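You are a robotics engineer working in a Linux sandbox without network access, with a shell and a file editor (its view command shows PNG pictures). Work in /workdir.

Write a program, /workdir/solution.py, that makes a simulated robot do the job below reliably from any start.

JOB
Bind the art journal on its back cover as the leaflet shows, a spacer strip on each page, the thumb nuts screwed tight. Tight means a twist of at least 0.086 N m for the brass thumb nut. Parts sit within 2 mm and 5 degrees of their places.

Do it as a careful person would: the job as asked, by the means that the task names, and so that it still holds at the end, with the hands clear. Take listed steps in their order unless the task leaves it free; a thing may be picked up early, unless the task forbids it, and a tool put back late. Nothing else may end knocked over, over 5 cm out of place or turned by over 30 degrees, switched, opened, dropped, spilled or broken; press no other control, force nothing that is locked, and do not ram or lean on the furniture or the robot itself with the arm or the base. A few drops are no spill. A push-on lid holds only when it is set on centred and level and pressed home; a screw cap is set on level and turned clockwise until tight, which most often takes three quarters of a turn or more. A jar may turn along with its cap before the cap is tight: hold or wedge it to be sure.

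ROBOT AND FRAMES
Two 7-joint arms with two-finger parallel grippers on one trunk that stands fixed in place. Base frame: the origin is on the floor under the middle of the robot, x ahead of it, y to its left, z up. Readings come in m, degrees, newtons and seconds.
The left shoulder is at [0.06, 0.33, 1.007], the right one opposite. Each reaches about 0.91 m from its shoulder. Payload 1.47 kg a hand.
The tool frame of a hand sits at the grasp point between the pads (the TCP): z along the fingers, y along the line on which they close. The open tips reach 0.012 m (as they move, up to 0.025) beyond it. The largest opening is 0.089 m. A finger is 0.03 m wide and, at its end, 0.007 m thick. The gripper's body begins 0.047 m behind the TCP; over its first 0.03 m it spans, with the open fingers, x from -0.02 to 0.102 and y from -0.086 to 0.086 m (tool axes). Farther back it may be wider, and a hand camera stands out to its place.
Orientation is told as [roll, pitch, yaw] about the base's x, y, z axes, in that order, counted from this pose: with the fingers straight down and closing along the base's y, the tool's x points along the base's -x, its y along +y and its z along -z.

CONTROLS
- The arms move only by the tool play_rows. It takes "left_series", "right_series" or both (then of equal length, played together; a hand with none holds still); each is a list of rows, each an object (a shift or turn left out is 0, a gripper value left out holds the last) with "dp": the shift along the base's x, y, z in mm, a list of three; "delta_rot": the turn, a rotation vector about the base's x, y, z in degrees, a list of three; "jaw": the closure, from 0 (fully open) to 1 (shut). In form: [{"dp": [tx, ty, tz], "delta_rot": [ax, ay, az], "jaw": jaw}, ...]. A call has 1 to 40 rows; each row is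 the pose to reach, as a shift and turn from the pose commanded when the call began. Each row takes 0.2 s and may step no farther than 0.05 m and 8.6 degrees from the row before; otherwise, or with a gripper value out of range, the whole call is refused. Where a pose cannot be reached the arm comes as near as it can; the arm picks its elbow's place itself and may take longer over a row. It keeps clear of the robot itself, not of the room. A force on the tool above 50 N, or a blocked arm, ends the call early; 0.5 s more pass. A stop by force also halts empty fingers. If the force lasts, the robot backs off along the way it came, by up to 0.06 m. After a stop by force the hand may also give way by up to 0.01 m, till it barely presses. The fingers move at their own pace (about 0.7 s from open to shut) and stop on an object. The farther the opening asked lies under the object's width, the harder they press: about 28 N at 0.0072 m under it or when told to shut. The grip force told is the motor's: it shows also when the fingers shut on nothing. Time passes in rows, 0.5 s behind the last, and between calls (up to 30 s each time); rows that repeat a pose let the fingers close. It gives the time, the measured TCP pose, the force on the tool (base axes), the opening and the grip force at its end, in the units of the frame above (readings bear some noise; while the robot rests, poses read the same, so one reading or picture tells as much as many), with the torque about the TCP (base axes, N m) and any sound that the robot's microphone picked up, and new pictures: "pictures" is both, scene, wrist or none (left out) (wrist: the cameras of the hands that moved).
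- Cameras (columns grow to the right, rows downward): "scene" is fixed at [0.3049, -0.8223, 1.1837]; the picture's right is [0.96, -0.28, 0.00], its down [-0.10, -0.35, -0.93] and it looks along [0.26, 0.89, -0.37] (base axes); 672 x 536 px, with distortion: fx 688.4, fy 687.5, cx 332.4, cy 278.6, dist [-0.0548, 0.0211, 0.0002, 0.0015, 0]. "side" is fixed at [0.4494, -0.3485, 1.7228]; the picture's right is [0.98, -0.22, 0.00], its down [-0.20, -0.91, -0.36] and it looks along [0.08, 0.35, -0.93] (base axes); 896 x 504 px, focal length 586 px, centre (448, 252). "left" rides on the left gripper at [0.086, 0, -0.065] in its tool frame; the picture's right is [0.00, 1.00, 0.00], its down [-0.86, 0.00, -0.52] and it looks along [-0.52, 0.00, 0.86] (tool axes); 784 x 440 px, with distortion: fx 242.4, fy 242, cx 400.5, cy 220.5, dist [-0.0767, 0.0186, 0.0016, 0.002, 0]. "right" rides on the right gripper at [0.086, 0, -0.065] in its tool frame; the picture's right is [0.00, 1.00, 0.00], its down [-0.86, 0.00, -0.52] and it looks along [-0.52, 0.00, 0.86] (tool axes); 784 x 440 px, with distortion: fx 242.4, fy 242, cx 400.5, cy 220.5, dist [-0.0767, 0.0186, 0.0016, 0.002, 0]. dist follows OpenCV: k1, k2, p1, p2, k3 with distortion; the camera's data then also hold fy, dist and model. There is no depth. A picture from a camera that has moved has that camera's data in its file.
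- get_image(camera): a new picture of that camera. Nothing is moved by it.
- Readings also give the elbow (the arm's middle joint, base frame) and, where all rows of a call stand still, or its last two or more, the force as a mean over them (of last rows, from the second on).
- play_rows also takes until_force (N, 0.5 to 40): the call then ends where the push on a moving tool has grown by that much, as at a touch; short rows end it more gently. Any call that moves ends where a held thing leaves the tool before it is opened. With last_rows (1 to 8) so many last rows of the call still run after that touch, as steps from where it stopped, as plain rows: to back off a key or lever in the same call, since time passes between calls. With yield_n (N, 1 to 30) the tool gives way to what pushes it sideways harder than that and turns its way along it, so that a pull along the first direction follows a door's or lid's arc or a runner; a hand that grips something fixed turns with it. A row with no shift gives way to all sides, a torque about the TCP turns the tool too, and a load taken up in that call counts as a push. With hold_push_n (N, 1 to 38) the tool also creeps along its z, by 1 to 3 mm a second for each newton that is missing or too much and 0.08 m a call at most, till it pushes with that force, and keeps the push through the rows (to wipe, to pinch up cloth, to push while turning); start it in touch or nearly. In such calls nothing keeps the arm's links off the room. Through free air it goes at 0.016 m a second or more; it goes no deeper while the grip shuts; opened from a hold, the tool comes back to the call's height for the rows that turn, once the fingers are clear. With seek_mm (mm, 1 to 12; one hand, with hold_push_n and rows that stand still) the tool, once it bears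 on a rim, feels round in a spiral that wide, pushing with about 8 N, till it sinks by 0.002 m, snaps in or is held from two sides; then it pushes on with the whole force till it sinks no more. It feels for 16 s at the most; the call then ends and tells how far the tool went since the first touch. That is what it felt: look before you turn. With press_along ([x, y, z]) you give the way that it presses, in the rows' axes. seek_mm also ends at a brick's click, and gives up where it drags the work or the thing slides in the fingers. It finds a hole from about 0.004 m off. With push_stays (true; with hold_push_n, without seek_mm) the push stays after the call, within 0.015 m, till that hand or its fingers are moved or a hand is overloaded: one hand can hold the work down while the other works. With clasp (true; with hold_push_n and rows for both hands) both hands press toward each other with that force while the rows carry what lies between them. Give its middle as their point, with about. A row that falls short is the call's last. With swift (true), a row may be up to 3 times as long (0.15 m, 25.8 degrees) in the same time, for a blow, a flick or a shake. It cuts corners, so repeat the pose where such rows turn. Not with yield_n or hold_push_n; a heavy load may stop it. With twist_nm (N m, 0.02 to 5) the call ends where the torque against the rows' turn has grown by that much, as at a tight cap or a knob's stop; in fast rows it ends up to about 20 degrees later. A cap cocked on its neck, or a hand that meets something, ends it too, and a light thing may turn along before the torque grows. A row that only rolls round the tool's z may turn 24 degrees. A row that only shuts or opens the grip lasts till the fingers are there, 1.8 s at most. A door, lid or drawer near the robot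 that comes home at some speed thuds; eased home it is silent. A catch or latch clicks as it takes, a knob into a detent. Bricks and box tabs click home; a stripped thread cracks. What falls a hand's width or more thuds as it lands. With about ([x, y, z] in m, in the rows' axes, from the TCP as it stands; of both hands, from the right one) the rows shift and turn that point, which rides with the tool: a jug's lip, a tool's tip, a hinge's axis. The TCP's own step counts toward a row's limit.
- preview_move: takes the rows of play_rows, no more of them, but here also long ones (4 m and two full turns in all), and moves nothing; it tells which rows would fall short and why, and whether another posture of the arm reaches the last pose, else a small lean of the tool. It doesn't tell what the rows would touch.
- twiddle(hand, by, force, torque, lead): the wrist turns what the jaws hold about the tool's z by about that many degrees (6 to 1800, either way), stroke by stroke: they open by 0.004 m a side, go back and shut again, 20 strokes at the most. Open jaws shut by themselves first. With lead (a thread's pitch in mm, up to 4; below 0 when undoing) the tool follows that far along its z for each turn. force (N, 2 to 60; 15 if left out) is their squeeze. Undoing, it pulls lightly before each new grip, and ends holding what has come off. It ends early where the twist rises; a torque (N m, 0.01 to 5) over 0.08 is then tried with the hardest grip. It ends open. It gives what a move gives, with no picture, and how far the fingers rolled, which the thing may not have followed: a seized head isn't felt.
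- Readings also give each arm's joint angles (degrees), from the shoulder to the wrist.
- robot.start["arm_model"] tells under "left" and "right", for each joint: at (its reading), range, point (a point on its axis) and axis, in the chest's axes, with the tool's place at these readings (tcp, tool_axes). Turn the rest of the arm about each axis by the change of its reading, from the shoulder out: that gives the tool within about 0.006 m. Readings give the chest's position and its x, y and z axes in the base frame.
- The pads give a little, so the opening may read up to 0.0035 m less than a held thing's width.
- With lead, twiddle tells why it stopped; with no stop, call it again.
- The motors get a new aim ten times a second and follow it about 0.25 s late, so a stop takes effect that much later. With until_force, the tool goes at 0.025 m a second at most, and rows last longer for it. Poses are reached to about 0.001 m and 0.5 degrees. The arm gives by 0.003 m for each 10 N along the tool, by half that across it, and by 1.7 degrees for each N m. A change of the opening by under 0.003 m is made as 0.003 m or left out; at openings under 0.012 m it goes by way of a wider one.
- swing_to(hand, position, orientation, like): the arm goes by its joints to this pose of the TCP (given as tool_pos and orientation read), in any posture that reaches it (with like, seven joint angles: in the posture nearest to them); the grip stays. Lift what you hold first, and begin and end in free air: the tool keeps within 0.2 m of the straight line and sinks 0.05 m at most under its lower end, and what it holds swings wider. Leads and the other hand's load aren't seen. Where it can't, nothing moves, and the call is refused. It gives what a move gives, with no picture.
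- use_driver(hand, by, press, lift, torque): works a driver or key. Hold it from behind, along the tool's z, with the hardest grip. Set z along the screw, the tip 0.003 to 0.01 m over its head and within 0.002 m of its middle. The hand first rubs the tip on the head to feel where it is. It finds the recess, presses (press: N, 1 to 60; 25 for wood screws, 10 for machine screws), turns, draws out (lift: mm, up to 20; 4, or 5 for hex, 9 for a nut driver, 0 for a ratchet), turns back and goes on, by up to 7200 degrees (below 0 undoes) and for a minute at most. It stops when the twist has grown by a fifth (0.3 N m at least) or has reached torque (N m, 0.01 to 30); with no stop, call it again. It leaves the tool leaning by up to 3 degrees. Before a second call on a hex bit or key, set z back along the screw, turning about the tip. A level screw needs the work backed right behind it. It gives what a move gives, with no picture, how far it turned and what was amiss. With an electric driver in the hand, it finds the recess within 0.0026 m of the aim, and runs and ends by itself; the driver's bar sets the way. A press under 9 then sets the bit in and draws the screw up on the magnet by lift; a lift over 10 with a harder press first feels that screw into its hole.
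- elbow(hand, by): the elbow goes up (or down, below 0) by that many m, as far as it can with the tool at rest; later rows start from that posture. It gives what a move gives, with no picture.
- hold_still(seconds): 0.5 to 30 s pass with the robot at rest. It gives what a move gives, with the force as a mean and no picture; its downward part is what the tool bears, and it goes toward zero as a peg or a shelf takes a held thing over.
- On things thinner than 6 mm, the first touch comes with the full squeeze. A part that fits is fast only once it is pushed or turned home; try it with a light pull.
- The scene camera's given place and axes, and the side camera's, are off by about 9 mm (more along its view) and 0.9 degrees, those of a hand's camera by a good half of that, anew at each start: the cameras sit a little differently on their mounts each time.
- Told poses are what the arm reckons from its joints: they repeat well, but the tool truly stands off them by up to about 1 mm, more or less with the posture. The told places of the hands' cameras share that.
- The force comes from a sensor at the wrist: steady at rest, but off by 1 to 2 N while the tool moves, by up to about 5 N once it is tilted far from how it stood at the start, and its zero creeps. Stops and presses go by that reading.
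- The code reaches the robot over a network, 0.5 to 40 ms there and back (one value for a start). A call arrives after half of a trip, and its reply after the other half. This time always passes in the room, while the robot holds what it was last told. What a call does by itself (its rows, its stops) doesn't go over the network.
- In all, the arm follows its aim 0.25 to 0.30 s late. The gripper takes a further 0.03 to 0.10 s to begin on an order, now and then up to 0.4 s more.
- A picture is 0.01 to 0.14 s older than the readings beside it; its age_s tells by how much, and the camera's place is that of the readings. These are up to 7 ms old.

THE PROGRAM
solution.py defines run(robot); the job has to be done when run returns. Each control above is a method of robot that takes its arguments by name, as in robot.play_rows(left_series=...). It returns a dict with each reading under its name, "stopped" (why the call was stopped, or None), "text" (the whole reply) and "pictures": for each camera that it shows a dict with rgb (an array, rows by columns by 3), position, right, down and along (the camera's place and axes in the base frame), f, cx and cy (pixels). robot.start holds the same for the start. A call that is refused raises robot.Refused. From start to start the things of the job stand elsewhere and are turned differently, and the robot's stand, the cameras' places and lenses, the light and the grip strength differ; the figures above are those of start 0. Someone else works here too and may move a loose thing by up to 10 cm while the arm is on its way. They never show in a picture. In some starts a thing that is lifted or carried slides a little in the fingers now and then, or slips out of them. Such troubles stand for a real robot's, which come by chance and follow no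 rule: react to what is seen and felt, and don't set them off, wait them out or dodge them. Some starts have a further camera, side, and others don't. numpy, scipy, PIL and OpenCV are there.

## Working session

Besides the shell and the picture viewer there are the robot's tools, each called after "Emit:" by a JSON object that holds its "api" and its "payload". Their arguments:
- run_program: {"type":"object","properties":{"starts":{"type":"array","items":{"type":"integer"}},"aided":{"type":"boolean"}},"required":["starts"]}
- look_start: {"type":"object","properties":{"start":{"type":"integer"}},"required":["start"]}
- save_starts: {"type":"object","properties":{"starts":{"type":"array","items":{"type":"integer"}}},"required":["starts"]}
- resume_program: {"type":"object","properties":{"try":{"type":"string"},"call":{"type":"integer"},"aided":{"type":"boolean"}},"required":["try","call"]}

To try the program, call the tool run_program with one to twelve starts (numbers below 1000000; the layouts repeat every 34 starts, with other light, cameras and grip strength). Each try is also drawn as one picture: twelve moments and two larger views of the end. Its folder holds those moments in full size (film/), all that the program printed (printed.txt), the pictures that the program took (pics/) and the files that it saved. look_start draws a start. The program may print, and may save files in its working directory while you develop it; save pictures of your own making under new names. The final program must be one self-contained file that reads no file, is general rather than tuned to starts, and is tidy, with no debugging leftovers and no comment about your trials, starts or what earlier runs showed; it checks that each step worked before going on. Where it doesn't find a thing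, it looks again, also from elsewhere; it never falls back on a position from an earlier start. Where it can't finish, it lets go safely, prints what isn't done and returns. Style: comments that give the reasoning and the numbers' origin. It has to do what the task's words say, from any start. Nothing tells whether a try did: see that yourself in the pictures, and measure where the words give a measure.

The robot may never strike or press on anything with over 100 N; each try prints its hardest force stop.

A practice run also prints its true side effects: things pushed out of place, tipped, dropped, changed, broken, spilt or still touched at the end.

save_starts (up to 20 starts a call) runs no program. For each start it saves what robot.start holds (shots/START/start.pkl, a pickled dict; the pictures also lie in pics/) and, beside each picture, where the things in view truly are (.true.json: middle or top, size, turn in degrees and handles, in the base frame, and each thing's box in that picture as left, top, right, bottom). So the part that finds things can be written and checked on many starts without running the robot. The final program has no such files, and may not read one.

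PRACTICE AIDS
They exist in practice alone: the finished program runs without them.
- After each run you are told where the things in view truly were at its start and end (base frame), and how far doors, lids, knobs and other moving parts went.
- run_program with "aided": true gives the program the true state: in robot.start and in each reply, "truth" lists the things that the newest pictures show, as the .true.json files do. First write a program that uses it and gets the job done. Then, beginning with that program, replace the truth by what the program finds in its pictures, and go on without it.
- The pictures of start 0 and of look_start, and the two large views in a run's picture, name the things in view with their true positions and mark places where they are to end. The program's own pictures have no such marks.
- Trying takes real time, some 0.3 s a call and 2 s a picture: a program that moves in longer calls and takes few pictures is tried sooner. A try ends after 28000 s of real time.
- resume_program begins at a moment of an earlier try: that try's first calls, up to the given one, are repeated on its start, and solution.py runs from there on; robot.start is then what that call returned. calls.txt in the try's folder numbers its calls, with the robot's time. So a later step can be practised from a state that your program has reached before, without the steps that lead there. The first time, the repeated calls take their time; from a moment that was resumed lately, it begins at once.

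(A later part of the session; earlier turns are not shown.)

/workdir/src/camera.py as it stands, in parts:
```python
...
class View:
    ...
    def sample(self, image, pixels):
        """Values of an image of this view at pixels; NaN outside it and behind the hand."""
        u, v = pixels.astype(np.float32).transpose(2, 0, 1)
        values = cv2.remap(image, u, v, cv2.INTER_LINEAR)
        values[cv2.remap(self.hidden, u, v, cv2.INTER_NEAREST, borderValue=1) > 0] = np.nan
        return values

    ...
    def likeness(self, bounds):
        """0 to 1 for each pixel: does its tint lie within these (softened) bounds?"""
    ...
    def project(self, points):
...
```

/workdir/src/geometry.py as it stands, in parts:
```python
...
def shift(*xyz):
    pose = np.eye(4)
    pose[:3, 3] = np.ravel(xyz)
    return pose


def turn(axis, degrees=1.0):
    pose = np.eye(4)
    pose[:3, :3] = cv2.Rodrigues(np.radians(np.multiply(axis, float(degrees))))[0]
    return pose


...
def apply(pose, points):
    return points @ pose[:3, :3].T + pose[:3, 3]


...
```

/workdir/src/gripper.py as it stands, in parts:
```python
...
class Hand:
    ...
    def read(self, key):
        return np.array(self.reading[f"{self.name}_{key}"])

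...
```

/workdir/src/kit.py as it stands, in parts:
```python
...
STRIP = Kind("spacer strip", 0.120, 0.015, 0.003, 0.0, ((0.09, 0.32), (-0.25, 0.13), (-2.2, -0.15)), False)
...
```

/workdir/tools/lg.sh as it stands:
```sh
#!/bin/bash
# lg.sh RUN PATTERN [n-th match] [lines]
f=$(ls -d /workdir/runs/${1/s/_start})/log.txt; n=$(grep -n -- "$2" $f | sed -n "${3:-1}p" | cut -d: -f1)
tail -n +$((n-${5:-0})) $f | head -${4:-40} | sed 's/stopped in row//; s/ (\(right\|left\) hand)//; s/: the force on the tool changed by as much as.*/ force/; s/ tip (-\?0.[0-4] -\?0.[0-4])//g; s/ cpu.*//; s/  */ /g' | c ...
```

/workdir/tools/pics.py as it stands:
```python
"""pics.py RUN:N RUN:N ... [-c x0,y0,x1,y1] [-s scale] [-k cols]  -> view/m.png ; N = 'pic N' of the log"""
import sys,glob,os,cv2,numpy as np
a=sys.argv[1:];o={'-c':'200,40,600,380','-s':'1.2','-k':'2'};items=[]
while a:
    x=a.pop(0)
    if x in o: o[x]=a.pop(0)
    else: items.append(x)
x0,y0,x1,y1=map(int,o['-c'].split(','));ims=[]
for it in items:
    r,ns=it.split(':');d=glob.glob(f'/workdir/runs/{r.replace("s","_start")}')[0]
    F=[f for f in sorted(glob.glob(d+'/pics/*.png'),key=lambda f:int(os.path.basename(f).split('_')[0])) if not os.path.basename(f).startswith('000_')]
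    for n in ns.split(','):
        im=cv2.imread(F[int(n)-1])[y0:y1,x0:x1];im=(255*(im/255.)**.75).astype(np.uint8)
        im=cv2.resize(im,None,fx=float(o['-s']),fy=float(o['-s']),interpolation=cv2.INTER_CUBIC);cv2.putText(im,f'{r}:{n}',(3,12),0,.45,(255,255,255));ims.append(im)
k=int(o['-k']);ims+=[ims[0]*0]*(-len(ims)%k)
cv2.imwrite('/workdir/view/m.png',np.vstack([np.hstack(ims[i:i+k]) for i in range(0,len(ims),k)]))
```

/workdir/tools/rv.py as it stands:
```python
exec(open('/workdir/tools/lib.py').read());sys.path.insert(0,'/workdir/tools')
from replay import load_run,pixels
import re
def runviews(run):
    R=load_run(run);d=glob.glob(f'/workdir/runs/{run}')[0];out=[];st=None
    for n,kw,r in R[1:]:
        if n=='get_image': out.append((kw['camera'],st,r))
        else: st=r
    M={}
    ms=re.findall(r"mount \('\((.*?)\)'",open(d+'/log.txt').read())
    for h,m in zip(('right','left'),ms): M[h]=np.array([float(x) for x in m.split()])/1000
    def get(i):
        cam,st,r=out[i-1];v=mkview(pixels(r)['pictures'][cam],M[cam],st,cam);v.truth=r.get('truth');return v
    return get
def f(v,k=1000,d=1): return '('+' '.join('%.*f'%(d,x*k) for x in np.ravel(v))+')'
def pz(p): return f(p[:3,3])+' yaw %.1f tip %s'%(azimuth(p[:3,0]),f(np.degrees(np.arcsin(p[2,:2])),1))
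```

```bash
cd /workdir && W=175 tools/lg.sh 014s22 "DONE yellow" 1 190 | cut -c1-175
```

```text
DONE yellow page 3
== spacer strip (529.2 -1.7 757.3) yaw -90.0 left roll 0 pitch 0 off 0 h0 facing 0
 #111 t179 r n16 (510.6 -490.2 1006.9) F(-0.1 -0.1 -0.3) Tz0.00 w88.7 
 #112 t181 r n1 (509.9 -489.6 1006.9) F(-0.1 0.0 -0.3) Tz0.00 w88.7 
 #113 t185 l n13 (667.6 74.9 824.5) F(-0.3 0.2 -0.2) Tz0.00 w88.7 
 #115 pic 28 left
 fit yellow page 1 (648.7 75.5 766.0) yaw -90.0 sup (0.78 0.99 0.86 0.96) b0.02 TRUE (649 75) z (765 771) yaw -90.0 tilt 0
 book True (648.2 75.5 757.7) yaw -90.0 TRUE (648 75) z (757 795) yaw -90.0 tilt 0
 #116 t189 l n1 (667.9 74.1 836.5) F(-0.4 0.6 0.1) Tz0.01 w88.7 
 #117 t190 l n4 (528.8 -1.6 837.1) F(-0.1 0.0 0.1) Tz0.01 w28.4 
 #119 pic 29 left
 fit spacer strip 1 (528.0 -20.8 757.3) yaw -90.0 sup (0.00 0.68 0.45 0.74) b0.01 TRUE (528 -1) z (757 760) yaw -90.0 tilt 0
!! SETBACK the spacer strip lies otherwise than it did
== spacer strip (528.0 -20.8 757.3) yaw -90.0 left roll 0 pitch 0 off 0 h0 facing 0
 #120 t196 l n4 (667.0 76.1 836.7) F(-0.1 0.6 0.0) Tz0.00 w88.7 
 #122 pic 30 left
 fit yellow page 1 (648.7 75.9 766.1) yaw -89.9 sup (0.80 0.99 0.92 0.98) b0.03 TRUE (649 75) z (765 771) yaw -90.0 tilt 0
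 book True (648.2 75.9 757.8) yaw -89.9 TRUE (648 75) z (757 795) yaw -90.0 tilt 0
 #123 t200 l n5 (527.7 -19.8 837.2) F(-0.4 0.2 0.0) Tz0.00 w28.4 
 #125 pic 31 left
 fit spacer strip 1 (527.9 -46.3 757.3) yaw -89.8 sup (0.01 0.51 0.00 0.57) b-0.01 TRUE (528 -1) z (757 760) yaw -90.0 tilt 0
!! SETBACK the spacer strip is not where it was
 #126 t206 l n14 (510.0 489.4 1007.1) F(-0.2 0.3 -0.1) Tz0.01 w88.7 
 #127 t207 l n1 (510.0 489.4 1007.1) F(-0.4 0.2 0.2) Tz0.01 w88.7 
 #128 t210 r n13 (528.4 -20.9 846.6) F(0.2 0.0 -0.4) Tz-0.01 w88.7 
 #130 pic 32 right
 #131 t244 r n12 (528.1 -21.3 846.8) F(-0.2 0.0 -0.4) Tz-0.01 w88.7 
 #133 pic 33 right
 #134 t250 r n12 (528.0 -20.6 846.6) F(0.2 0.7 -0.4) Tz0.00 w88.7 
 #136 pic 34 right
 lean 0.77 (528.9 -1.7 758.1) yaw -90.5 tip (-0.7 7.1)
 lean 0.77 (528.9 -1.6 758.1) yaw -90.5 tip (-0.6 7.3)
 lean 0.76 (529.1 -1.4 758.1) yaw -90.4 tip (-0.0 5.0)
 lean 0.36 (501.1 -121.4 753.2) yaw -91.4 tip (-1.7 -27.4)
 lean 0.77 (528.9 -1.7 758.0) yaw -90.5 tip (-0.6 7.5)
 fit spacer strip 3 (528.8 -1.3 757.4) yaw -90.1 tip (-0.2 2.7) sup (0.87 0.64 0.40 0.97) b-0.16 TRUE (528 -1) z (757 760) yaw -90.0 tilt 0
 ASTRAY spacer strip (528.8 -1.3 757.4) yaw -90.1 tip (-0.2 2.7) TRUE (528 -1) z (757 760) yaw -90.0 tilt 0
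== spacer strip (528.8 -1.3 757.4) yaw -90.1 tip (-0.2 2.7) left roll 0 pitch 0 off 0 h0 facing 0
 #137 t263 r n23 (509.9 -490.1 1006.9) F(-0.3 -0.2 -0.2) Tz-0.01 w88.7 
 #138 t264 r n1 (509.8 -490.0 1007.0) F(-0.1 -0.1 -0.2) Tz0.00 w88.7 
 #139 t268 l n12 (667.7 76.6 824.2) F(0.0 0.3 0.0) Tz0.01 w88.7 
 #141 pic 35 left
 fit yellow page 1 (648.4 75.6 766.0) yaw -90.0 sup (0.85 1.00 0.79 0.98) b0.02 TRUE (649 75) z (765 771) yaw -90.0 tilt 0
 book True (647.9 75.6 757.7) yaw -90.0 TRUE (648 75) z (757 795) yaw -90.0 tilt 0
 #142 t270 l n1 (666.8 75.6 836.5) F(0.2 0.4 0.0) Tz0.00 w88.7 
 #143 t272 l n4 (529.1 -0.4 836.9) F(0.1 0.3 0.0) Tz0.00 w28.7 
 #145 pic 36 left
 fit spacer strip 1 (528.0 -21.1 757.3) yaw -89.9 tip (-0.2 2.7) sup (0.00 0.70 0.48 0.73) b-0.00 TRUE (528 -1) z (757 760) yaw -90.0 tilt 0
!! SETBACK the spacer strip lies otherwise than it did
== spacer strip (528.0 -21.1 757.3) yaw -89.9 tip (-0.2 2.7) left roll 0 pitch 0 off 0 h0 facing 0
 #146 t276 l n4 (666.9 75.4 836.7) F(0.2 -0.1 0.0) Tz0.00 w88.4 
 #148 pic 37 left
 fit yellow page 1 (648.5 75.8 765.9) yaw -90.0 sup (0.81 1.00 0.94 0.98) b0.03 TRUE (649 75) z (765 771) yaw -90.0 tilt 0
 book True (648.0 75.8 757.6) yaw -90.0 TRUE (648 75) z (757 795) yaw -90.0 tilt 0
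 #149 t280 l n5 (527.4 -21.2 836.7) F(0.2 0.1 0.5) Tz0.01 w29.2 
 #151 pic 38 left
 fit spacer strip 1 (527.9 -50.3 757.3) yaw -89.6 tip (-0.2 2.7) sup (0.00 0.48 0.00 0.52) b-0.00 TRUE (528 -1) z (757 760) yaw -90.0 tilt 0
!! SETBACK the spacer strip is not where it was
 #152 t286 l n14 (510.0 490.3 1006.8) F(0.1 0.2 0.2) Tz0.01 w88.7 
 #153 t287 l n1 (510.0 489.9 1007.0) F(0.1 0.2 0.2) Tz0.01 w88.7 
 #154 t290 r n13 (527.6 -21.2 847.0) F(0.3 0.1 -0.4) Tz0.00 w88.7 
 #156 pic 39 right
 #157 t295 r n12 (527.9 -21.4 847.3) F(0.2 0.1 -0.3) Tz0.00 w88.7 
 #159 pic 40 right
 #160 t301 r n12 (528.9 -21.6 847.3) F(0.1 0.2 -0.2) Tz0.00 w88.7 
 #162 pic 41 right
 lean 0.34 (504.5 -119.3 756.2) yaw -90.3 tip (-0.6 -61.5)
 lean 0.33 (502.4 -119.8 753.6) yaw 89.9 tip (1.1 34.7)
 lean 0.28 (532.6 -106.9 799.0) yaw -94.6 tip (-10.4 -4.5)
 lean 0.23 (576.8 0.4 771.9) yaw -87.5 tip (11.3 -1.8)
 lean 0.34 (504.4 -119.2 756.4) yaw -90.2 tip (-0.6 -60.7)
 fit spacer strip 3 (504.0 -117.7 755.2) yaw -90.0 tip (-0.2 -70.9) sup (0.17 1.00 0.11 0.06) b-0.07 TRUE (528 -1) z (757 760) yaw -90.0 tilt 0
 fit spacer strip 3 (504.1 -117.5 755.2) yaw -90.0 tip (-0.2 -71.4) sup (0.16 1.00 0.10 0.07) b-0.07 TRUE (528 -1) z (757 760) yaw -90.0 tilt 0
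 fit spacer strip 3 (501.4 -119.8 750.9) yaw 90.0 tip (0.0 35.3) sup (0.10 0.05 0.12 1.00) b0.04 TRUE (528 -1) z (757 760) yaw -90.0 tilt 0
 fit spacer strip 3 (532.0 -107.2 798.2) yaw -95.6 tip (-8.9 -5.0) sup (0.07 0.47 0.15 0.03) b0.01 TRUE (528 -1) z (757 760) yaw -90.0 tilt 0
 fit spacer strip 3 (576.5 0.7 770.6) yaw -87.7 tip (13.7 -1.8) sup (0.03 0.13 nan 0.00) b-0.00 TRUE (572 -1) z (757 760) yaw -90.0 tilt 0
 ASTRAY spacer strip None
 #163 t314 r n28 (577.7 -84.2 926.9) F(0.0 0.2 -0.1) Tz-0.01 w88.7 
 #165 pic 42 right
 #166 t318 r n4 (608.2 -124.5 871.5) F(0.2 0.0 -0.1) Tz0.00 w88.7 
 #168 pic 43 right
 #169 t322 r n6 (588.8 -75.0 872.7) F(0.3 0.0 -0.2) Tz-0.01 w88.7 
 #171 pic 44 right
 #172 t325 r n6 (587.6 -153.3 872.6) F(-0.1 0.1 -0.4) Tz0.01 w88.7 
 #174 pic 45 right
 #175 t330 r n11 (587.7 -124.0 872.4) F(0.2 0.4 -0.1) Tz-0.02 w88.7 
 #177 pic 46 right
 #178 t336 r n14 (588.6 -124.5 871.9) F(0.1 0.0 -0.5) Tz0.00 w88.7 
 #180 pic 47 right
 #181 t342 r n23 (510.4 -490.1 1007.4) F(-0.2 0.6 -0.8) Tz0.00 w88.7 
 #182 t343 r n1 (510.1 -490.4 1007.2) F(0.0 0.2 -0.5) Tz0.00 w88.7 
 #183 t346 l n7 (578.2 234.7 926.8) F(-0.1 -0.1 0.1) Tz-0.01 w88.7 
 #185 pic 48 left
 #186 t349 l n4 (608.7 275.3 872.0) F(0.1 0.0 0.4) Tz0.00 w88.7 
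 #188 pic 49 left
 #189 t353 l n6 (588.3 226.1 871.6) F(0.4 0.0 0.1) Tz0.00 w88.7 
 #191 pic 50 left
 #192 t357 l n6 (588.2 305.4 871.5) F(0.0 0.1 -0.1) Tz-0.01 w88.7 
 #194 pic 51 left
 #195 t362 l n11 (588.2 275.2 872.5) F(0.0 -0.1 0.2) Tz-0.01 w88.7 
 #197 pic 52 left
 #198 t367 l n14 (588.0 274.9 872.1) F(0.2 0.1 0.4) Tz-0.01 w88.7 
 #200 pic 53 left
 #201 t377 l n23 (509.9 490.7 1006.9) F(0.0 -0.2 0.2) Tz0.00 w88.7 
 #202 t378 l n1 (510.0 490.3 1006.6) F(0.1 -0.1 0.0) Tz0.00 w88.7 
 #203 t381 r n13 (530.5 -1.2 846.9) F(0.2 0.2 -0.2) Tz0.01 w88.7 
 #205 pic 54 right
 #206 t386 r n12 (530.5 -1.4 846.7) F(-0.1 0.2 -0.3) Tz0.00 w88.7 
 #208 pic 55 right
 #209 t391 r n12 (530.4 -1.0 846.7) F(0.2 0.2 0.0) Tz0.00 w88.7 
 #211 pic 56 right
 lean 0.74 (529.1 -1.2 758.8) yaw -90.2 tip (-1.0 7.1)
 lean 0.50 (529.9 -5.8 777.7) yaw -90.5 tip (-21.2 7.7)
 lean 0.74 (529.1 -1.1 758.7) yaw -90.1 tip (-0.8 6.8)
 lean 0.74 (529.1 -1.1 758.7) yaw -90.2 tip (-1.0 7.7)
 lean 0.36 (500.3 -56.8 747.1) yaw -90.5 tip (-1.4 -3.9)
 fit spacer strip 3 (529.1 -0.9 758.2) yaw -90.0 tip (-0.2 4.1) sup (0.87 0.59 0.60 1.00) b-0.15 TRUE (528 -1) z (757 760) yaw -90.0 tilt 0
 ASTRAY spacer strip (529.1 -0.9 758.2) yaw -90.0 tip (-0.2 4.1) TRUE (528 -1) z (757 760) yaw -90.0 tilt 0
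== spacer strip (529.1 -0.9 758.2) yaw -90.0 tip (-0.2 4.1) right roll 0 pitch 0 off 0 h0 facing -180
 #212 t404 r n23 (529.0 -1.6 837.0) F(0.0 -0.1 0.1) Tz0.00 w28.7 
 #214 pic 57 right
 fit spacer strip 1 (529.0 -0.9 757.1) yaw -90.0 tip (-0.2 4.0) sup (1.00 0.61 0.77 1.00) b-0.05 TRUE (528 -1) z (757 760) yaw -90.0 tilt 0
 #215 t407 r n3 (529.2 -1.4 795.2) F(0.0 -0.1 -0.1) Tz0.01 w28.7 
 #217 pic 58 right
 fit spacer strip 2 (528.9 -1.4 756.7) yaw -90.0 tip (-0.2 3.8) sup (0.99 0.78 0.49 1.00) b-0.04 TRUE (528 -1) z (757 760) yaw -90.0 tilt 0
 #218 t411 r n7 until=5 (529.0 -1.8 776.9) F(0.1 0.1 -0.2) Tz0.00 w28.7 
 #219 t413 r n2 (529.1 -1.7 777.1) F(0.0 -0.1 -0.1) Tz0.00 w14.8 
 #220 t414 r n4 (529.1 -1.6 836.6) F(0.2 0.2 -0.4) Tz0.00 w14.8 
 #221 t416 r n4 (527.6 151.2 836.3) F(0.0 0.4 -0.6) Tz0.00 w14.8 
 #222 t418 r n3 (528.5 151.9 792.3) F(0.1 0.2 -0.1) Tz0.00 w14.8 
 #223 t421 r n16 until=3 (528.5 151.6 776.8) F(0.4 0.1 0.5) Tz-0.01 w14.8 STOP 14 force
 left 7.7
 #224 t422 r n2 (528.4 151.6 776.8) F(0.4 -0.1 0.0) Tz0.01 w28.7 
 LAID (528.2 151.6 756.2) yaw 90.1 False
== spacer strip (528.2 151.6 756.2) yaw 90.1 left roll 0 pitch 0 off 0 h0 facing -180
 #225 t424 r n5 (528.1 151.1 837.4) F(0.2 0.5 0.4) Tz0.00 w28.7 
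 #226 t428 r n17 (509.7 -490.5 1007.1) F(0.0 0.3 -0.3) Tz0.00 w88.7 
 #227 t429 r n1 (509.8 -490.0 1007.1) F(0.0 0.1 -0.3) Tz0.00 w88.7 
 #228 t433 l n12 (666.5 76.4 824.4) F(-0.2 0.0 0.0) Tz-0.01 w88.7 
 #230 pic 59 left
 fit yellow page 1 (648.7 76.3 766.0) yaw -90.0 sup (0.85 0.99 0.87 0.98) b0.04 TRUE (649 75) z (765 771) yaw -90.0 tilt 0
 book True (648.2 76.3 757.7) yaw -90.0 TRUE (648 75) z (757 795) yaw -90.0 tilt 0
 #231 t437 l n1 (667.3 75.6 836.4) F(0.1 -0.2 0.2) Tz0.00 w88.7 
 #232 t439 l n4 (527.2 151.5 836.7) F(-0.1 0.0 0.1) Tz-0.01 w28.7 
 #234 pic 60 left
 fit spacer strip 1 (527.9 150.9 758.1) yaw 89.9 tip (0.5 0.0) sup (1.00 0.93 0.68 0.51) b-0.04 TRUE (528 152) z (757 760) yaw -90.0 tilt 0
 #235 t442 l n3 (527.9 150.9 796.5) F(-0.1 0.0 0.3) Tz-0.01 w28.7 
 #237 pic 61 left
 fit spacer strip 2 (527.8 150.8 757.6) yaw 89.9 tip (0.8 0.1) sup (1.00 0.95 0.47 0.55) b-0.03 TRUE (528 152) z (757 760) yaw -90.0 tilt 0
 #238 t446 l n7 until=5 (527.7 150.5 778.1) F(-0.2 -0.4 0.0) Tz-0.01 w28.7 
 #239 t447 l n2 (527.7 150.5 778.2) F(-0.2 -0.3 0.1) Tz-0.01 w14.8 
 #240 t449 l n4 (527.4 150.4 836.6) F(-0.3 0.0 0.1) Tz0.00 w14.8 
 #241 t450 l n4 (667.0 75.7 836.6) F(0.0 -0.1 0.4) Tz0.00 w14.8 
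 #243 pic 62 left
 fit spacer strip 1 (666.8 78.2 815.3) yaw -89.8 sup (0.80 0.63 0.71 0.92) b0.01 TRUE (667 78) z (816 819) yaw -90.0 tilt 0
 held vs grip (-2.3 -0.1 -0.8) yaw 0.1 seat (667.2 76.3 768.3) yaw 90.0
 #244 t454 l n2 (667.2 74.1 820.0) F(0.1 -0.1 0.1) Tz0.00 w14.8 
 #245 t459 l n21 until=3 (667.4 74.0 792.5) F(0.2 -0.3 0.7) Tz0.00 w14.8 STOP 21 force
 left 2.9
 #246 t461 l n2 (667.3 74.1 792.5) F(-0.2 -0.2 0.3) Tz0.00 w26.9 
 #247 t462 l n3 (667.1 74.1 836.7) F(-0.1 0.2 -0.1) Tz-0.01 w26.9 
 #248 t464 l n1 (667.3 74.3 837.1) F(-0.4 -0.2 -0.1) Tz0.00 w88.7 
 #250 pic 63 left
 fit yellow page 1 (647.7 75.7 765.7) yaw -89.7 sup (0.65 0.58 0.76 0.98) b-0.01 TRUE (648 75) z (765 771) yaw -90.0 tilt 0
 fit spacer strip 1 (667.4 75.0 768.5) yaw 90.2 sup (0.41 0.94 0.43 0.93) b-0.02 TRUE (668 76) z (768 771) yaw -90.0 tilt 0
 book False (648.2 76.3 757.7) yaw -90.0 TRUE (648 75) z (757 795) yaw -90.0 tilt 0
!! SETBACK the spacer strip does not show flat on the book
 #251 t467 l n1 (667.1 76.6 847.2) F(-0.5 0.0 -0.2) Tz0.00 w88.4 
 #253 pic 64 left
 #254 t471 l n12 (667.6 76.7 846.9) F(0.1 0.0 0.1) Tz-0.01 w88.7 
 #256 pic 65 left
 #257 t476 l n12 (667.1 75.6 846.4) F(-0.2 0.1 0.1) Tz0.00 w88.7 
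 #259 pic 66 left
 lean 0.69 (669.1 76.8 770.4) yaw -89.7 tip (-1.4 13.5)
 lean 0.69 (669.2 76.9 770.5) yaw -89.7 tip (-1.2 13.9)
 lean 0.69 (669.2 76.9 770.4) yaw -89.7 tip (-1.1 14.3)
 lean 0.69 (669.2 76.8 770.5) yaw -89.7 tip (-1.3 12.9)
 lean 0.69 (669.2 77.0 770.3) yaw -89.8 tip (-1.2 14.6)
 fit spacer strip 3 (668.3 77.3 769.5) yaw -89.7 tip (-0.1 14.4) sup (0.62 0.73 0.43 0.94) b-0.02 TRUE (668 76) z (768 771) yaw -90.0 tilt 0
 ASTRAY spacer strip (668.3 77.3 769.5) yaw -89.7 tip (-0.1 14.4) TRUE (668 76) z (768 771) yaw -90.0 tilt 0
== spacer strip (668.3 77.3 769.5) yaw -89.7 tip (-0.1 14.4) left roll 0 pitch 0 off 0 h0 facing 0
 #260 t489 l n23 (667.9 76.9 836.7) F(-0.1 0.1 0.0) Tz0.00 w29.6 
 #262 pic 67 left
 fit spacer strip 1 (668.4 69.2 772.9) yaw -89.6 tip (0.1 14.4) sup (0.41 0.75 0.23 0.83) b0.15 TRUE (668 76) z (768 771) yaw -90.0 tilt 0
!! SETBACK the spacer strip is not where it was
!! SETBACK the spacer strip could not be put on
 #263 t495 l n12 (510.1 489.3 1006.9) F(0.1 0.1 -0.4) Tz-0.01 w88.7 
 #264 t496 l n1 (510.1 489.9 1007.1) F(0.1 0.1 0.3) Tz0.00 w88.7 
END
```

```bash
cd /workdir && python3 tools/pics.py 014s22:29,33,39,63 -c 150,20,650,380 -s 1.3 -k 2
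```

```text
(no output)
```

View /workdir/view/m.png

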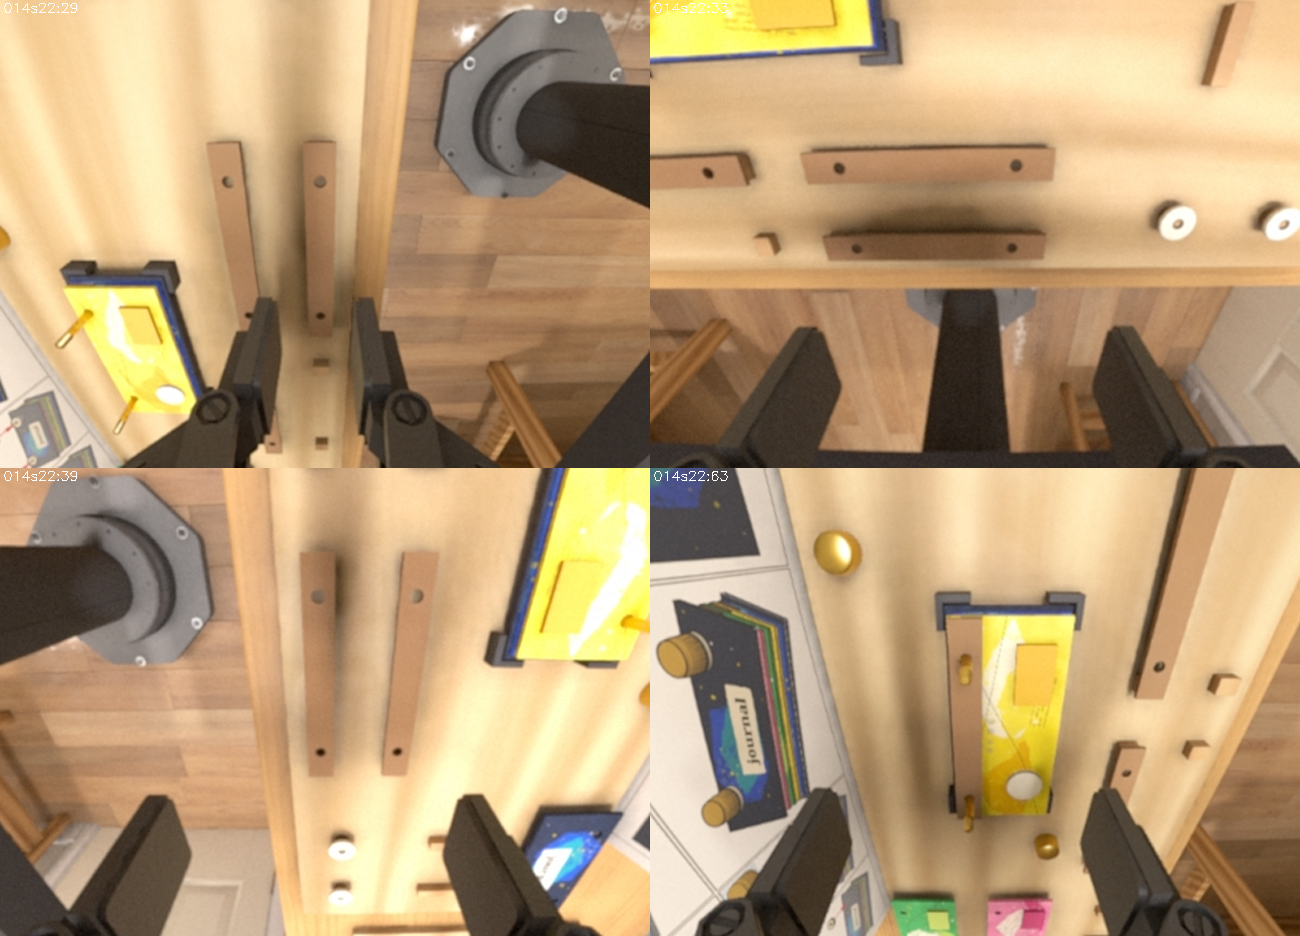

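```bash
cd /workdir && cat tools/lib.py && cat > /tmp/a.py <<'E'
exec(open('tools/rv.py').read())
g=runviews('014_start22')
ims=[]
for n in (29,39,40,63):
    v=g(n);L=v.likeness(STRIP.tint)
    red,green,blue=np.log(v.colour+4).transpose(2,0,1)
    print(n,'board',(np.dstack([red-green,blue-green,green])-v.tint)[0,0])
    ims.append(np.hstack([v.rgb[20:380,150:650,::-1],cv2.cvtColor((255*L[20:380,150:650]).astype(np.uint8),cv2.COLOR_GRAY2BGR)]))
    P=shift(.528,-.001,.757)@turn(Z,-90)
    for nm,pts in (('top',apply(P,np.array([(x,0,.003) for x in np.linspace(-.055,.055,8)]))),('beside',apply(P,np.array([(x,.016,-.008) for x in np.linspace(-.055,.055,8)])))):
        print(nm,np.round(v.sample(v.tint,v.project(pts)[None])[0].T,2))
cv2.imwrite('view/m.png',cv2.resize(np.vstack(ims),None,fx=.75,fy=.75))
E
python3 /tmp/a.py
```

```text
import pickle,sys,time,glob,os,json
for f in ('head','geometry','kit','gripper','camera','vision','survey','room','plan','job'):
    if os.path.exists(f'/workdir/src/{f}.py'): exec(compile(open(f'/workdir/src/{f}.py').read(),f'/workdir/src/{f}.py','exec'))
np.set_printoptions(suppress=True,linewidth=200,precision=3)
STARTS=[0,5,8,11,17,19,22,23,29,31]
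KINDS={'blue page':BLUE,'yellow page':YELLOW,'green page':GREEN,'pink page':PINK,'spacer strip':STRIP,'front cover':FRONT,'back cover':BACK,'cream washer':WASHER,'brass thumb nut':NUT}
def load(s):
    L=pickle.load(open(f'/workdir/runs/008_start{s}/log.pkl','rb'))
    return L[0],L[1:]
def toolpose(st,n):
    T=shift(st[n+'_tool_pos']);T[:3,:3]=Rot.from_euler('xyz',st[n+'_orientation'],degrees=True).as_matrix()@np.diag([-1.,1,-1]);return T
def mkview(p,mount,st=None,n=None):
    st=st or p['state'];n=n or p['cam'];v=View(p)
    if n in('left','right'):
        v.tool=toolpose(st,n);v.bodies=[apply(v.tool,b) for b in hand_bodies(st[n+'_gripper_width'])];v.remount(np.zeros(6) if mount is None else mount)
    v.state=st;v.cam=n;return v
def mounts(): return pickle.load(open('/workdir/view/mounts.pkl','rb'))
def views(s,n=None):
    info,P=load(s);M=mounts()
    return info,[mkview(p,M[s,p['cam']][0]) for p in P if not n or p['cam']==n]
def truth(s):
    th={}
    for f in glob.glob(f'/workdir/shots/{s%34}/pics/*.true.json'):
        for t in json.load(open(f))['things']: th[(t['name'],tuple(t['centre']))]=t
    return list(th.values())
def tpose(t): return shift(*t['centre'][:2],t['foot_top_z'][0])@turn(Z,t['yaw'])
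def draw(v,items,scale=2,pad=25,gamma=.7):
    im=cv2.resize((255*(v.rgb[:,:,::-1]/255.)**gamma).astype(np.uint8),None,fx=scale,fy=scale,interpolation=cv2.INTER_CUBIC);allp=[]
    for kind,pose,col in items:
        uv=(v.project(apply(pose,edges_of(kind,pose,v,kind is WASHER)[0]))+.5)*scale-.5;allp.append(uv)
        for q in uv[::1 if not kind.round else 2].round().astype(int):
            if 0<=q[0]<im.shape[1] and 0<=q[1]<im.shape[0]: im[q[1],q[0]]=col;im[q[1],max(q[0]-1,0)]=col
    if pad is None: return im
    uv=np.vstack(allp);a=np.maximum(uv.min(0)-pad*scale,0).astype(int);b=(uv.max(0)+pad*scale).astype(int)
    return im[a[1]:b[1],a[0]:b[0]]
def sheet(ims,cols,out='/workdir/view/m.png'):
    ims=[i if i.ndim==3 else cv2.cvtColor(i,cv2.COLOR_GRAY2BGR) for i in ims]
    h=max(i.shape[0] for i in ims)+2;w=max(i.shape[1] for i in ims)+2;M=np.zeros(((len(ims)+cols-1)//cols*h,cols*w,3),np.uint8)
    for k,i in enumerate(ims): M[k//cols*h:k//cols*h+i.shape[0],k%cols*w:k%cols*w+i.shape[1]]=i
    cv2.imwrite(out,M)
29 board [ 0.171 -0.337  5.376]
top [[ 0.24  0.23  0.21  0.22  0.22  0.22  0.18  0.19]
 [-0.19 -0.16 -0.11 -0.14 -0.12 -0.11 -0.13 -0.08]
 [-1.25 -1.33 -0.97 -0.94 -0.85 -0.76 -1.18 -0.65]]
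beside [[ 0.17  0.16  0.15  0.13  0.12  0.11  0.11  0.1 ]
 [-0.2  -0.2  -0.19 -0.16 -0.12 -0.08 -0.07 -0.08]
 [-1.16 -1.18 -1.13 -1.01 -0.93 -0.76 -0.65 -0.52]]
39 board [ 0.181 -0.374  5.372]
top [[ 0.22  0.16  0.21  0.22  0.2   0.21  0.22  0.2 ]
 [-0.05  0.01 -0.05 -0.06 -0.05 -0.07 -0.08 -0.04]
 [-0.78 -1.06 -0.66 -0.64 -0.6  -0.68 -1.09 -0.61]]
beside [[ 0.13  0.14  0.1   0.1   0.09  0.1   0.1   0.08]
 [-0.07 -0.05  0.02 -0.01  0.01  0.04  0.01 -0.01]
 [-0.83 -0.84 -0.62 -0.56 -0.5  -0.48 -0.43 -0.3 ]]
40 board [ 0.187 -0.319  5.363]
top [[ 0.21  0.2   0.24  0.25  0.26  0.25  0.21  0.21]
 [-0.11 -0.18 -0.22 -0.21 -0.25 -0.24 -0.23 -0.11]
 [-0.93 -1.4  -1.33 -1.3  -1.32 -1.33 -1.47 -0.93]]
beside [[ 0.12  0.13  0.16  0.16  0.16  0.14  0.13  0.11]
 [-0.12 -0.11 -0.19 -0.22 -0.25 -0.22 -0.12 -0.09]
 [-0.67 -0.85 -1.15 -1.27 -1.31 -1.23 -0.86 -0.63]]
63 board [ 0.184 -0.33   5.327]
top [[ 0.08 -0.05 -0.06 -0.05 -0.06 -0.05 -0.03   nan]
 [-0.09  0.02  0.02  0.02  0.03  0.03  0.     nan]
 [-0.08  0.08  0.1   0.1   0.09  0.08  0.03   nan]]
beside [[ 0.06  0.05  0.05  0.05  0.04  0.03  0.04   nan]
 [-0.07 -0.07 -0.06 -0.07 -0.06 -0.05 -0.04   nan]
 [-0.11 -0.09 -0.09 -0.09 -0.09 -0.08 -0.08   nan]]
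```

View /workdir/view/m.png

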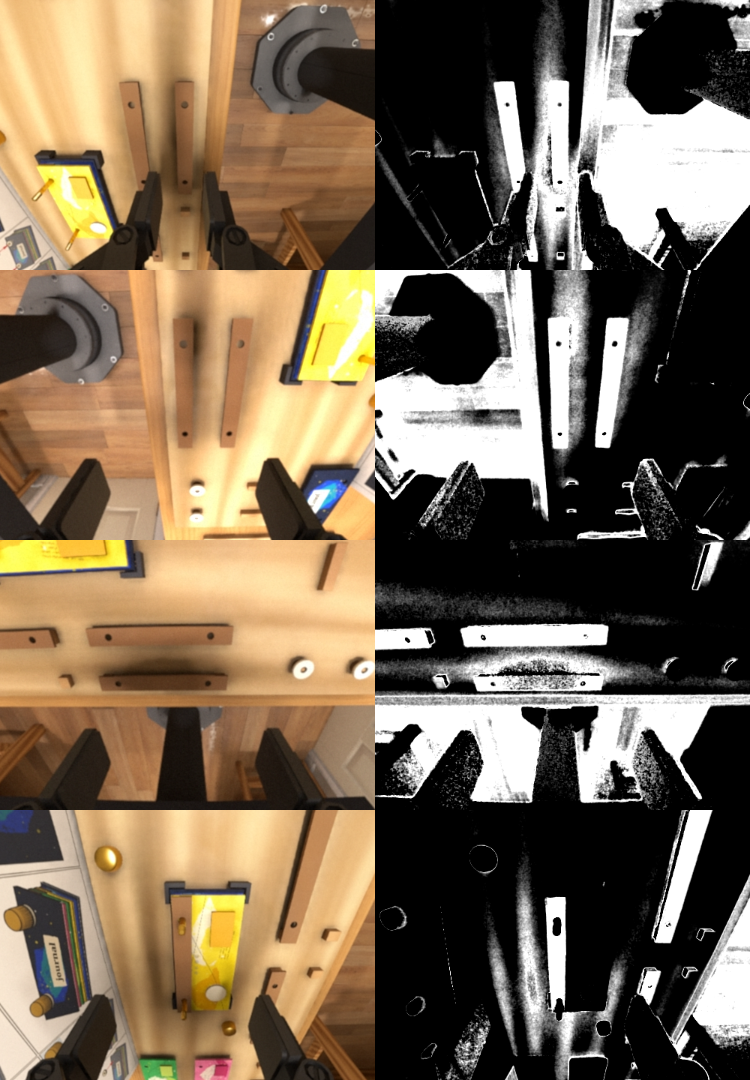

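```bash
cd /workdir && W=165 tools/lg.sh 014s23 "== blue" 1 75 | cut -c1-165; python3 tools/pics.py 014s23:16,17,18,19,20,22 -c 200,20,600,340 -s 1.1 -k 3
```

```text
== blue page (642.8 111.1 758.2) yaw -90.2 right roll 8 pitch 0 off 0 h12 facing -180
 #40 t69 l n23 (509.3 489.8 1007.0) F(-0.2 0.1 0.1) Tz0.00 w88.9 
 #41 t70 l n1 (509.5 489.6 1006.9) F(0.0 0.1 -0.2) Tz-0.01 w88.9 
 #42 t73 r n12 (749.2 -125.9 828.6) F(0.0 -0.1 -0.4) Tz0.00 w88.9 
 #44 pic 13 right
 fit back cover 1 (748.6 -125.0 756.6) yaw -90.2 sup (0.84 0.95 0.47 0.99) b-0.02 TRUE (748 -125) z (757 795) yaw -90.0 tilt 0
 book True (748.6 -125.0 756.6) yaw -90.2 TRUE (748 -125) z (757 795) yaw -90.0 tilt 0
 #45 t75 r n1 (748.9 -126.0 833.7) F(-0.2 0.0 -0.2) Tz0.01 w88.9 
 #46 t78 r n7 (643.2 110.5 834.5) F(-0.2 -0.3 0.0) Tz-0.01 w68.6 
 #48 pic 14 right
 fit blue page 1 (642.5 110.9 757.4) yaw -90.2 sup (0.99 0.96 0.99 0.99) b-0.02 TRUE (642 111) z (757 762) yaw -90.0 tilt 0
 #49 t80 r n2 (643.3 110.3 796.0) F(0.0 0.1 0.3) Tz0.01 w68.6 
 #51 pic 15 right
 fit blue page 2 (642.6 110.8 757.4) yaw -90.2 sup (0.98 0.97 0.88 0.99) b-0.01 TRUE (642 111) z (757 762) yaw -90.0 tilt 0
 #52 t84 r n7 until=5 (643.1 109.8 774.7) F(-0.1 -0.4 -0.1) Tz0.00 w68.6 
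 #53 t86 r n2 (643.2 109.8 775.2) F(-0.1 -0.2 0.0) Tz-0.01 w55.4 
 #54 t89 r n5 (642.0 110.4 839.5) F(-0.3 -0.2 -0.3) Tz-0.01 w55.4 
 #55 t91 r n7 (748.5 -125.6 839.2) F(-0.1 -0.1 -0.4) Tz-0.01 w55.4 
 #57 pic 16 right
 fit blue page 1 (748.9 -126.1 820.7) yaw 89.5 tip (-1.8 -0.4) sup (0.72 0.94 0.76 0.51) b0.01 TRUE (748 -125) z (820 829) yaw -91.0 tilt 3
 held vs grip (-1.1 -0.3 -0.2) yaw -0.1 tip (-1.7 -0.4) seat (749.1 -125.0 759.6) yaw -90.2
 #58 t97 r n3 (749.1 -124.3 815.6) F(0.0 0.0 -0.3) Tz-0.01 w55.4 
 #59 t99 r n26 until=3 (749.3 -124.7 813.1) F(-0.5 -0.2 0.7) Tz-0.01 w55.4 STOP 5 force
 left 35.1
 #60 t108 r n40 until=9 (748.4 -125.3 812.5) F(-0.1 0.0 -0.5) Tz0.00 w55.4 
 RUB 2.4
 #61 t111 r n23 until=3 (748.7 -125.3 802.2) F(-0.3 -0.2 0.2) Tz-0.01 w55.4 STOP 9 force
 left 24.2
 #62 t112 r n2 (748.7 -125.3 802.3) F(-0.1 -0.2 -0.1) Tz-0.01 w66.7 
 #63 t114 r n3 (748.6 -124.9 834.7) F(-0.4 -0.1 -0.5) Tz-0.02 w66.7 
 #64 t116 r n1 (748.7 -125.1 834.7) F(-0.5 0.1 -0.3) Tz-0.02 w88.9 
 #66 pic 17 right
 fit blue page 1 (751.4 -126.0 763.5) yaw -90.3 sup (0.38 0.96 0.27 0.96) b0.13 TRUE (749 -124) z (761 787) yaw -90.0 tilt 21
 book False (748.6 -125.0 756.6) yaw -90.2 TRUE (748 -125) z (757 795) yaw -90.0 tilt 0
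!! SETBACK the blue page does not show flat on the book
 #67 t118 r n2 (744.6 -130.7 847.8) F(-0.2 0.1 -0.2) Tz-0.02 w88.9 
 #69 pic 18 right
 #70 t123 r n12 (744.2 -129.6 848.0) F(0.0 0.1 -0.5) Tz0.00 w88.9 
 #72 pic 19 right
 #73 t128 r n12 (744.9 -130.1 847.8) F(0.0 0.1 -0.2) Tz0.01 w88.9 
 #75 pic 20 right
 lean 0.85 (749.5 -123.8 771.5) yaw -89.8 tip (-1.0 18.0)
 lean 0.85 (749.6 -123.7 771.5) yaw -89.9 tip (-0.7 18.0)
 lean 0.85 (749.5 -123.7 771.3) yaw -89.9 tip (-0.9 18.2)
 lean 0.85 (749.5 -123.7 771.3) yaw 90.2 tip (0.7 -18.3)
 lean 0.85 (749.5 -123.7 771.3) yaw -89.9 tip (-0.8 17.8)
 fit blue page 3 (750.1 -123.9 772.4) yaw -90.4 tip (-1.0 19.9) sup (0.89 0.92 0.87 0.91) b-0.12 TRUE (749 -124) z (761 787) yaw -90.0 tilt 21
 ASTRAY blue page (750.1 -123.9 772.4) yaw -90.4 tip (-1.0 19.9) TRUE (749 -124) z (761 787) yaw -90.0 tilt 21
== blue page (750.1 -123.9 772.4) yaw -90.4 tip (-1.0 19.9) right roll 0 pitch 0 off -30 h15 facing -180
 #76 t142 r n23 (749.5 -154.8 832.5) F(0.0 -0.1 -0.5) Tz0.01 w65.5 
 #78 pic 21 right
 fit blue page 1 (750.3 -124.1 772.0) yaw -90.3 tip (-1.0 20.2) sup (0.93 0.95 0.96 0.99) b-0.02 TRUE (749 -124) z (761 787) yaw -90.0 tilt 21
 #79 t146 r n1 (749.5 -154.1 826.1) F(0.0 0.1 -0.2) Tz0.01 w65.5 
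 #81 pic 22 right
 fit blue page 2 (750.2 -124.0 772.1) yaw -90.3 tip (-1.0 20.4) sup (0.92 0.95 0.95 0.99) b-0.01 TRUE (749 -124) z (761 787) yaw -90.0 tilt 21
 #82 t150 r n12 until=5 (749.4 -154.1 791.5) F(0.1 -0.1 -0.2) Tz0.01 w65.5 
 #83 t152 r n2 (749.6 -154.1 791.9) F(-0.1 0.1 -0.4) Tz0.00 w56.9 
 #84 t155 r n7 until=3 (749.3 -153.7 781.7) F(-0.1 0.2 0.0) Tz-0.01 w56.9 
 left 0.2
 #85 t156 r n1 (749.4 -154.3 784.8) F(-0.1 -0.3 -0.6) Tz0.00 w56.9 
 #86 t158 r n2 (750.6 -154.2 787.3) F(1.6 -0.4 2.9) Tz0.03 w46.4 
 #87 t160 r n2 (749.3 -153.8 784.2) F(-0.3 0.1 -0.4) Tz0.00 w65.9 
!! SETBACK the blue page was not gripped
 #88 t162 r n4 (749.3 -154.8 833.8) F(-0.1 0.0 -0.8) Tz0.00 w65.9 
 #89 t163 r n1 (746.1 -129.2 847.8) F(-0.4 -0.1 -0.7) Tz0.00 w88.9 
 #91 pic 23 right
 #92 t168 r n12 (746.7 -129.5 847.2) F(0.0 0.0 -0.5) Tz0.00 w88.9 
 #94 pic 24 right
 #95 t173 r n12 (746.1 -129.3 848.5) F(0.2 -0.1 -0.5) Tz0.00 w88.9 
 #97 pic 25 right
 lean 0.85 (749.5 -124.2 771.0) yaw -90.4 tip (-0.8 18.2)
 lean 0.85 (749.5 -124.3 771.0) yaw 89.7 tip (0.9 -18.5)
 lean 0.85 (749.4 -124.1 771.1) yaw -90.4 tip (-0.8 18.3)
 lean 0.85 (749.5 -124.1 771.0) yaw -90.2 tip (-0.7 18.4)
 lean 0.55 (752.0 -127.1 755.4) yaw 85.2 tip (-13.5 -18.4)
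```

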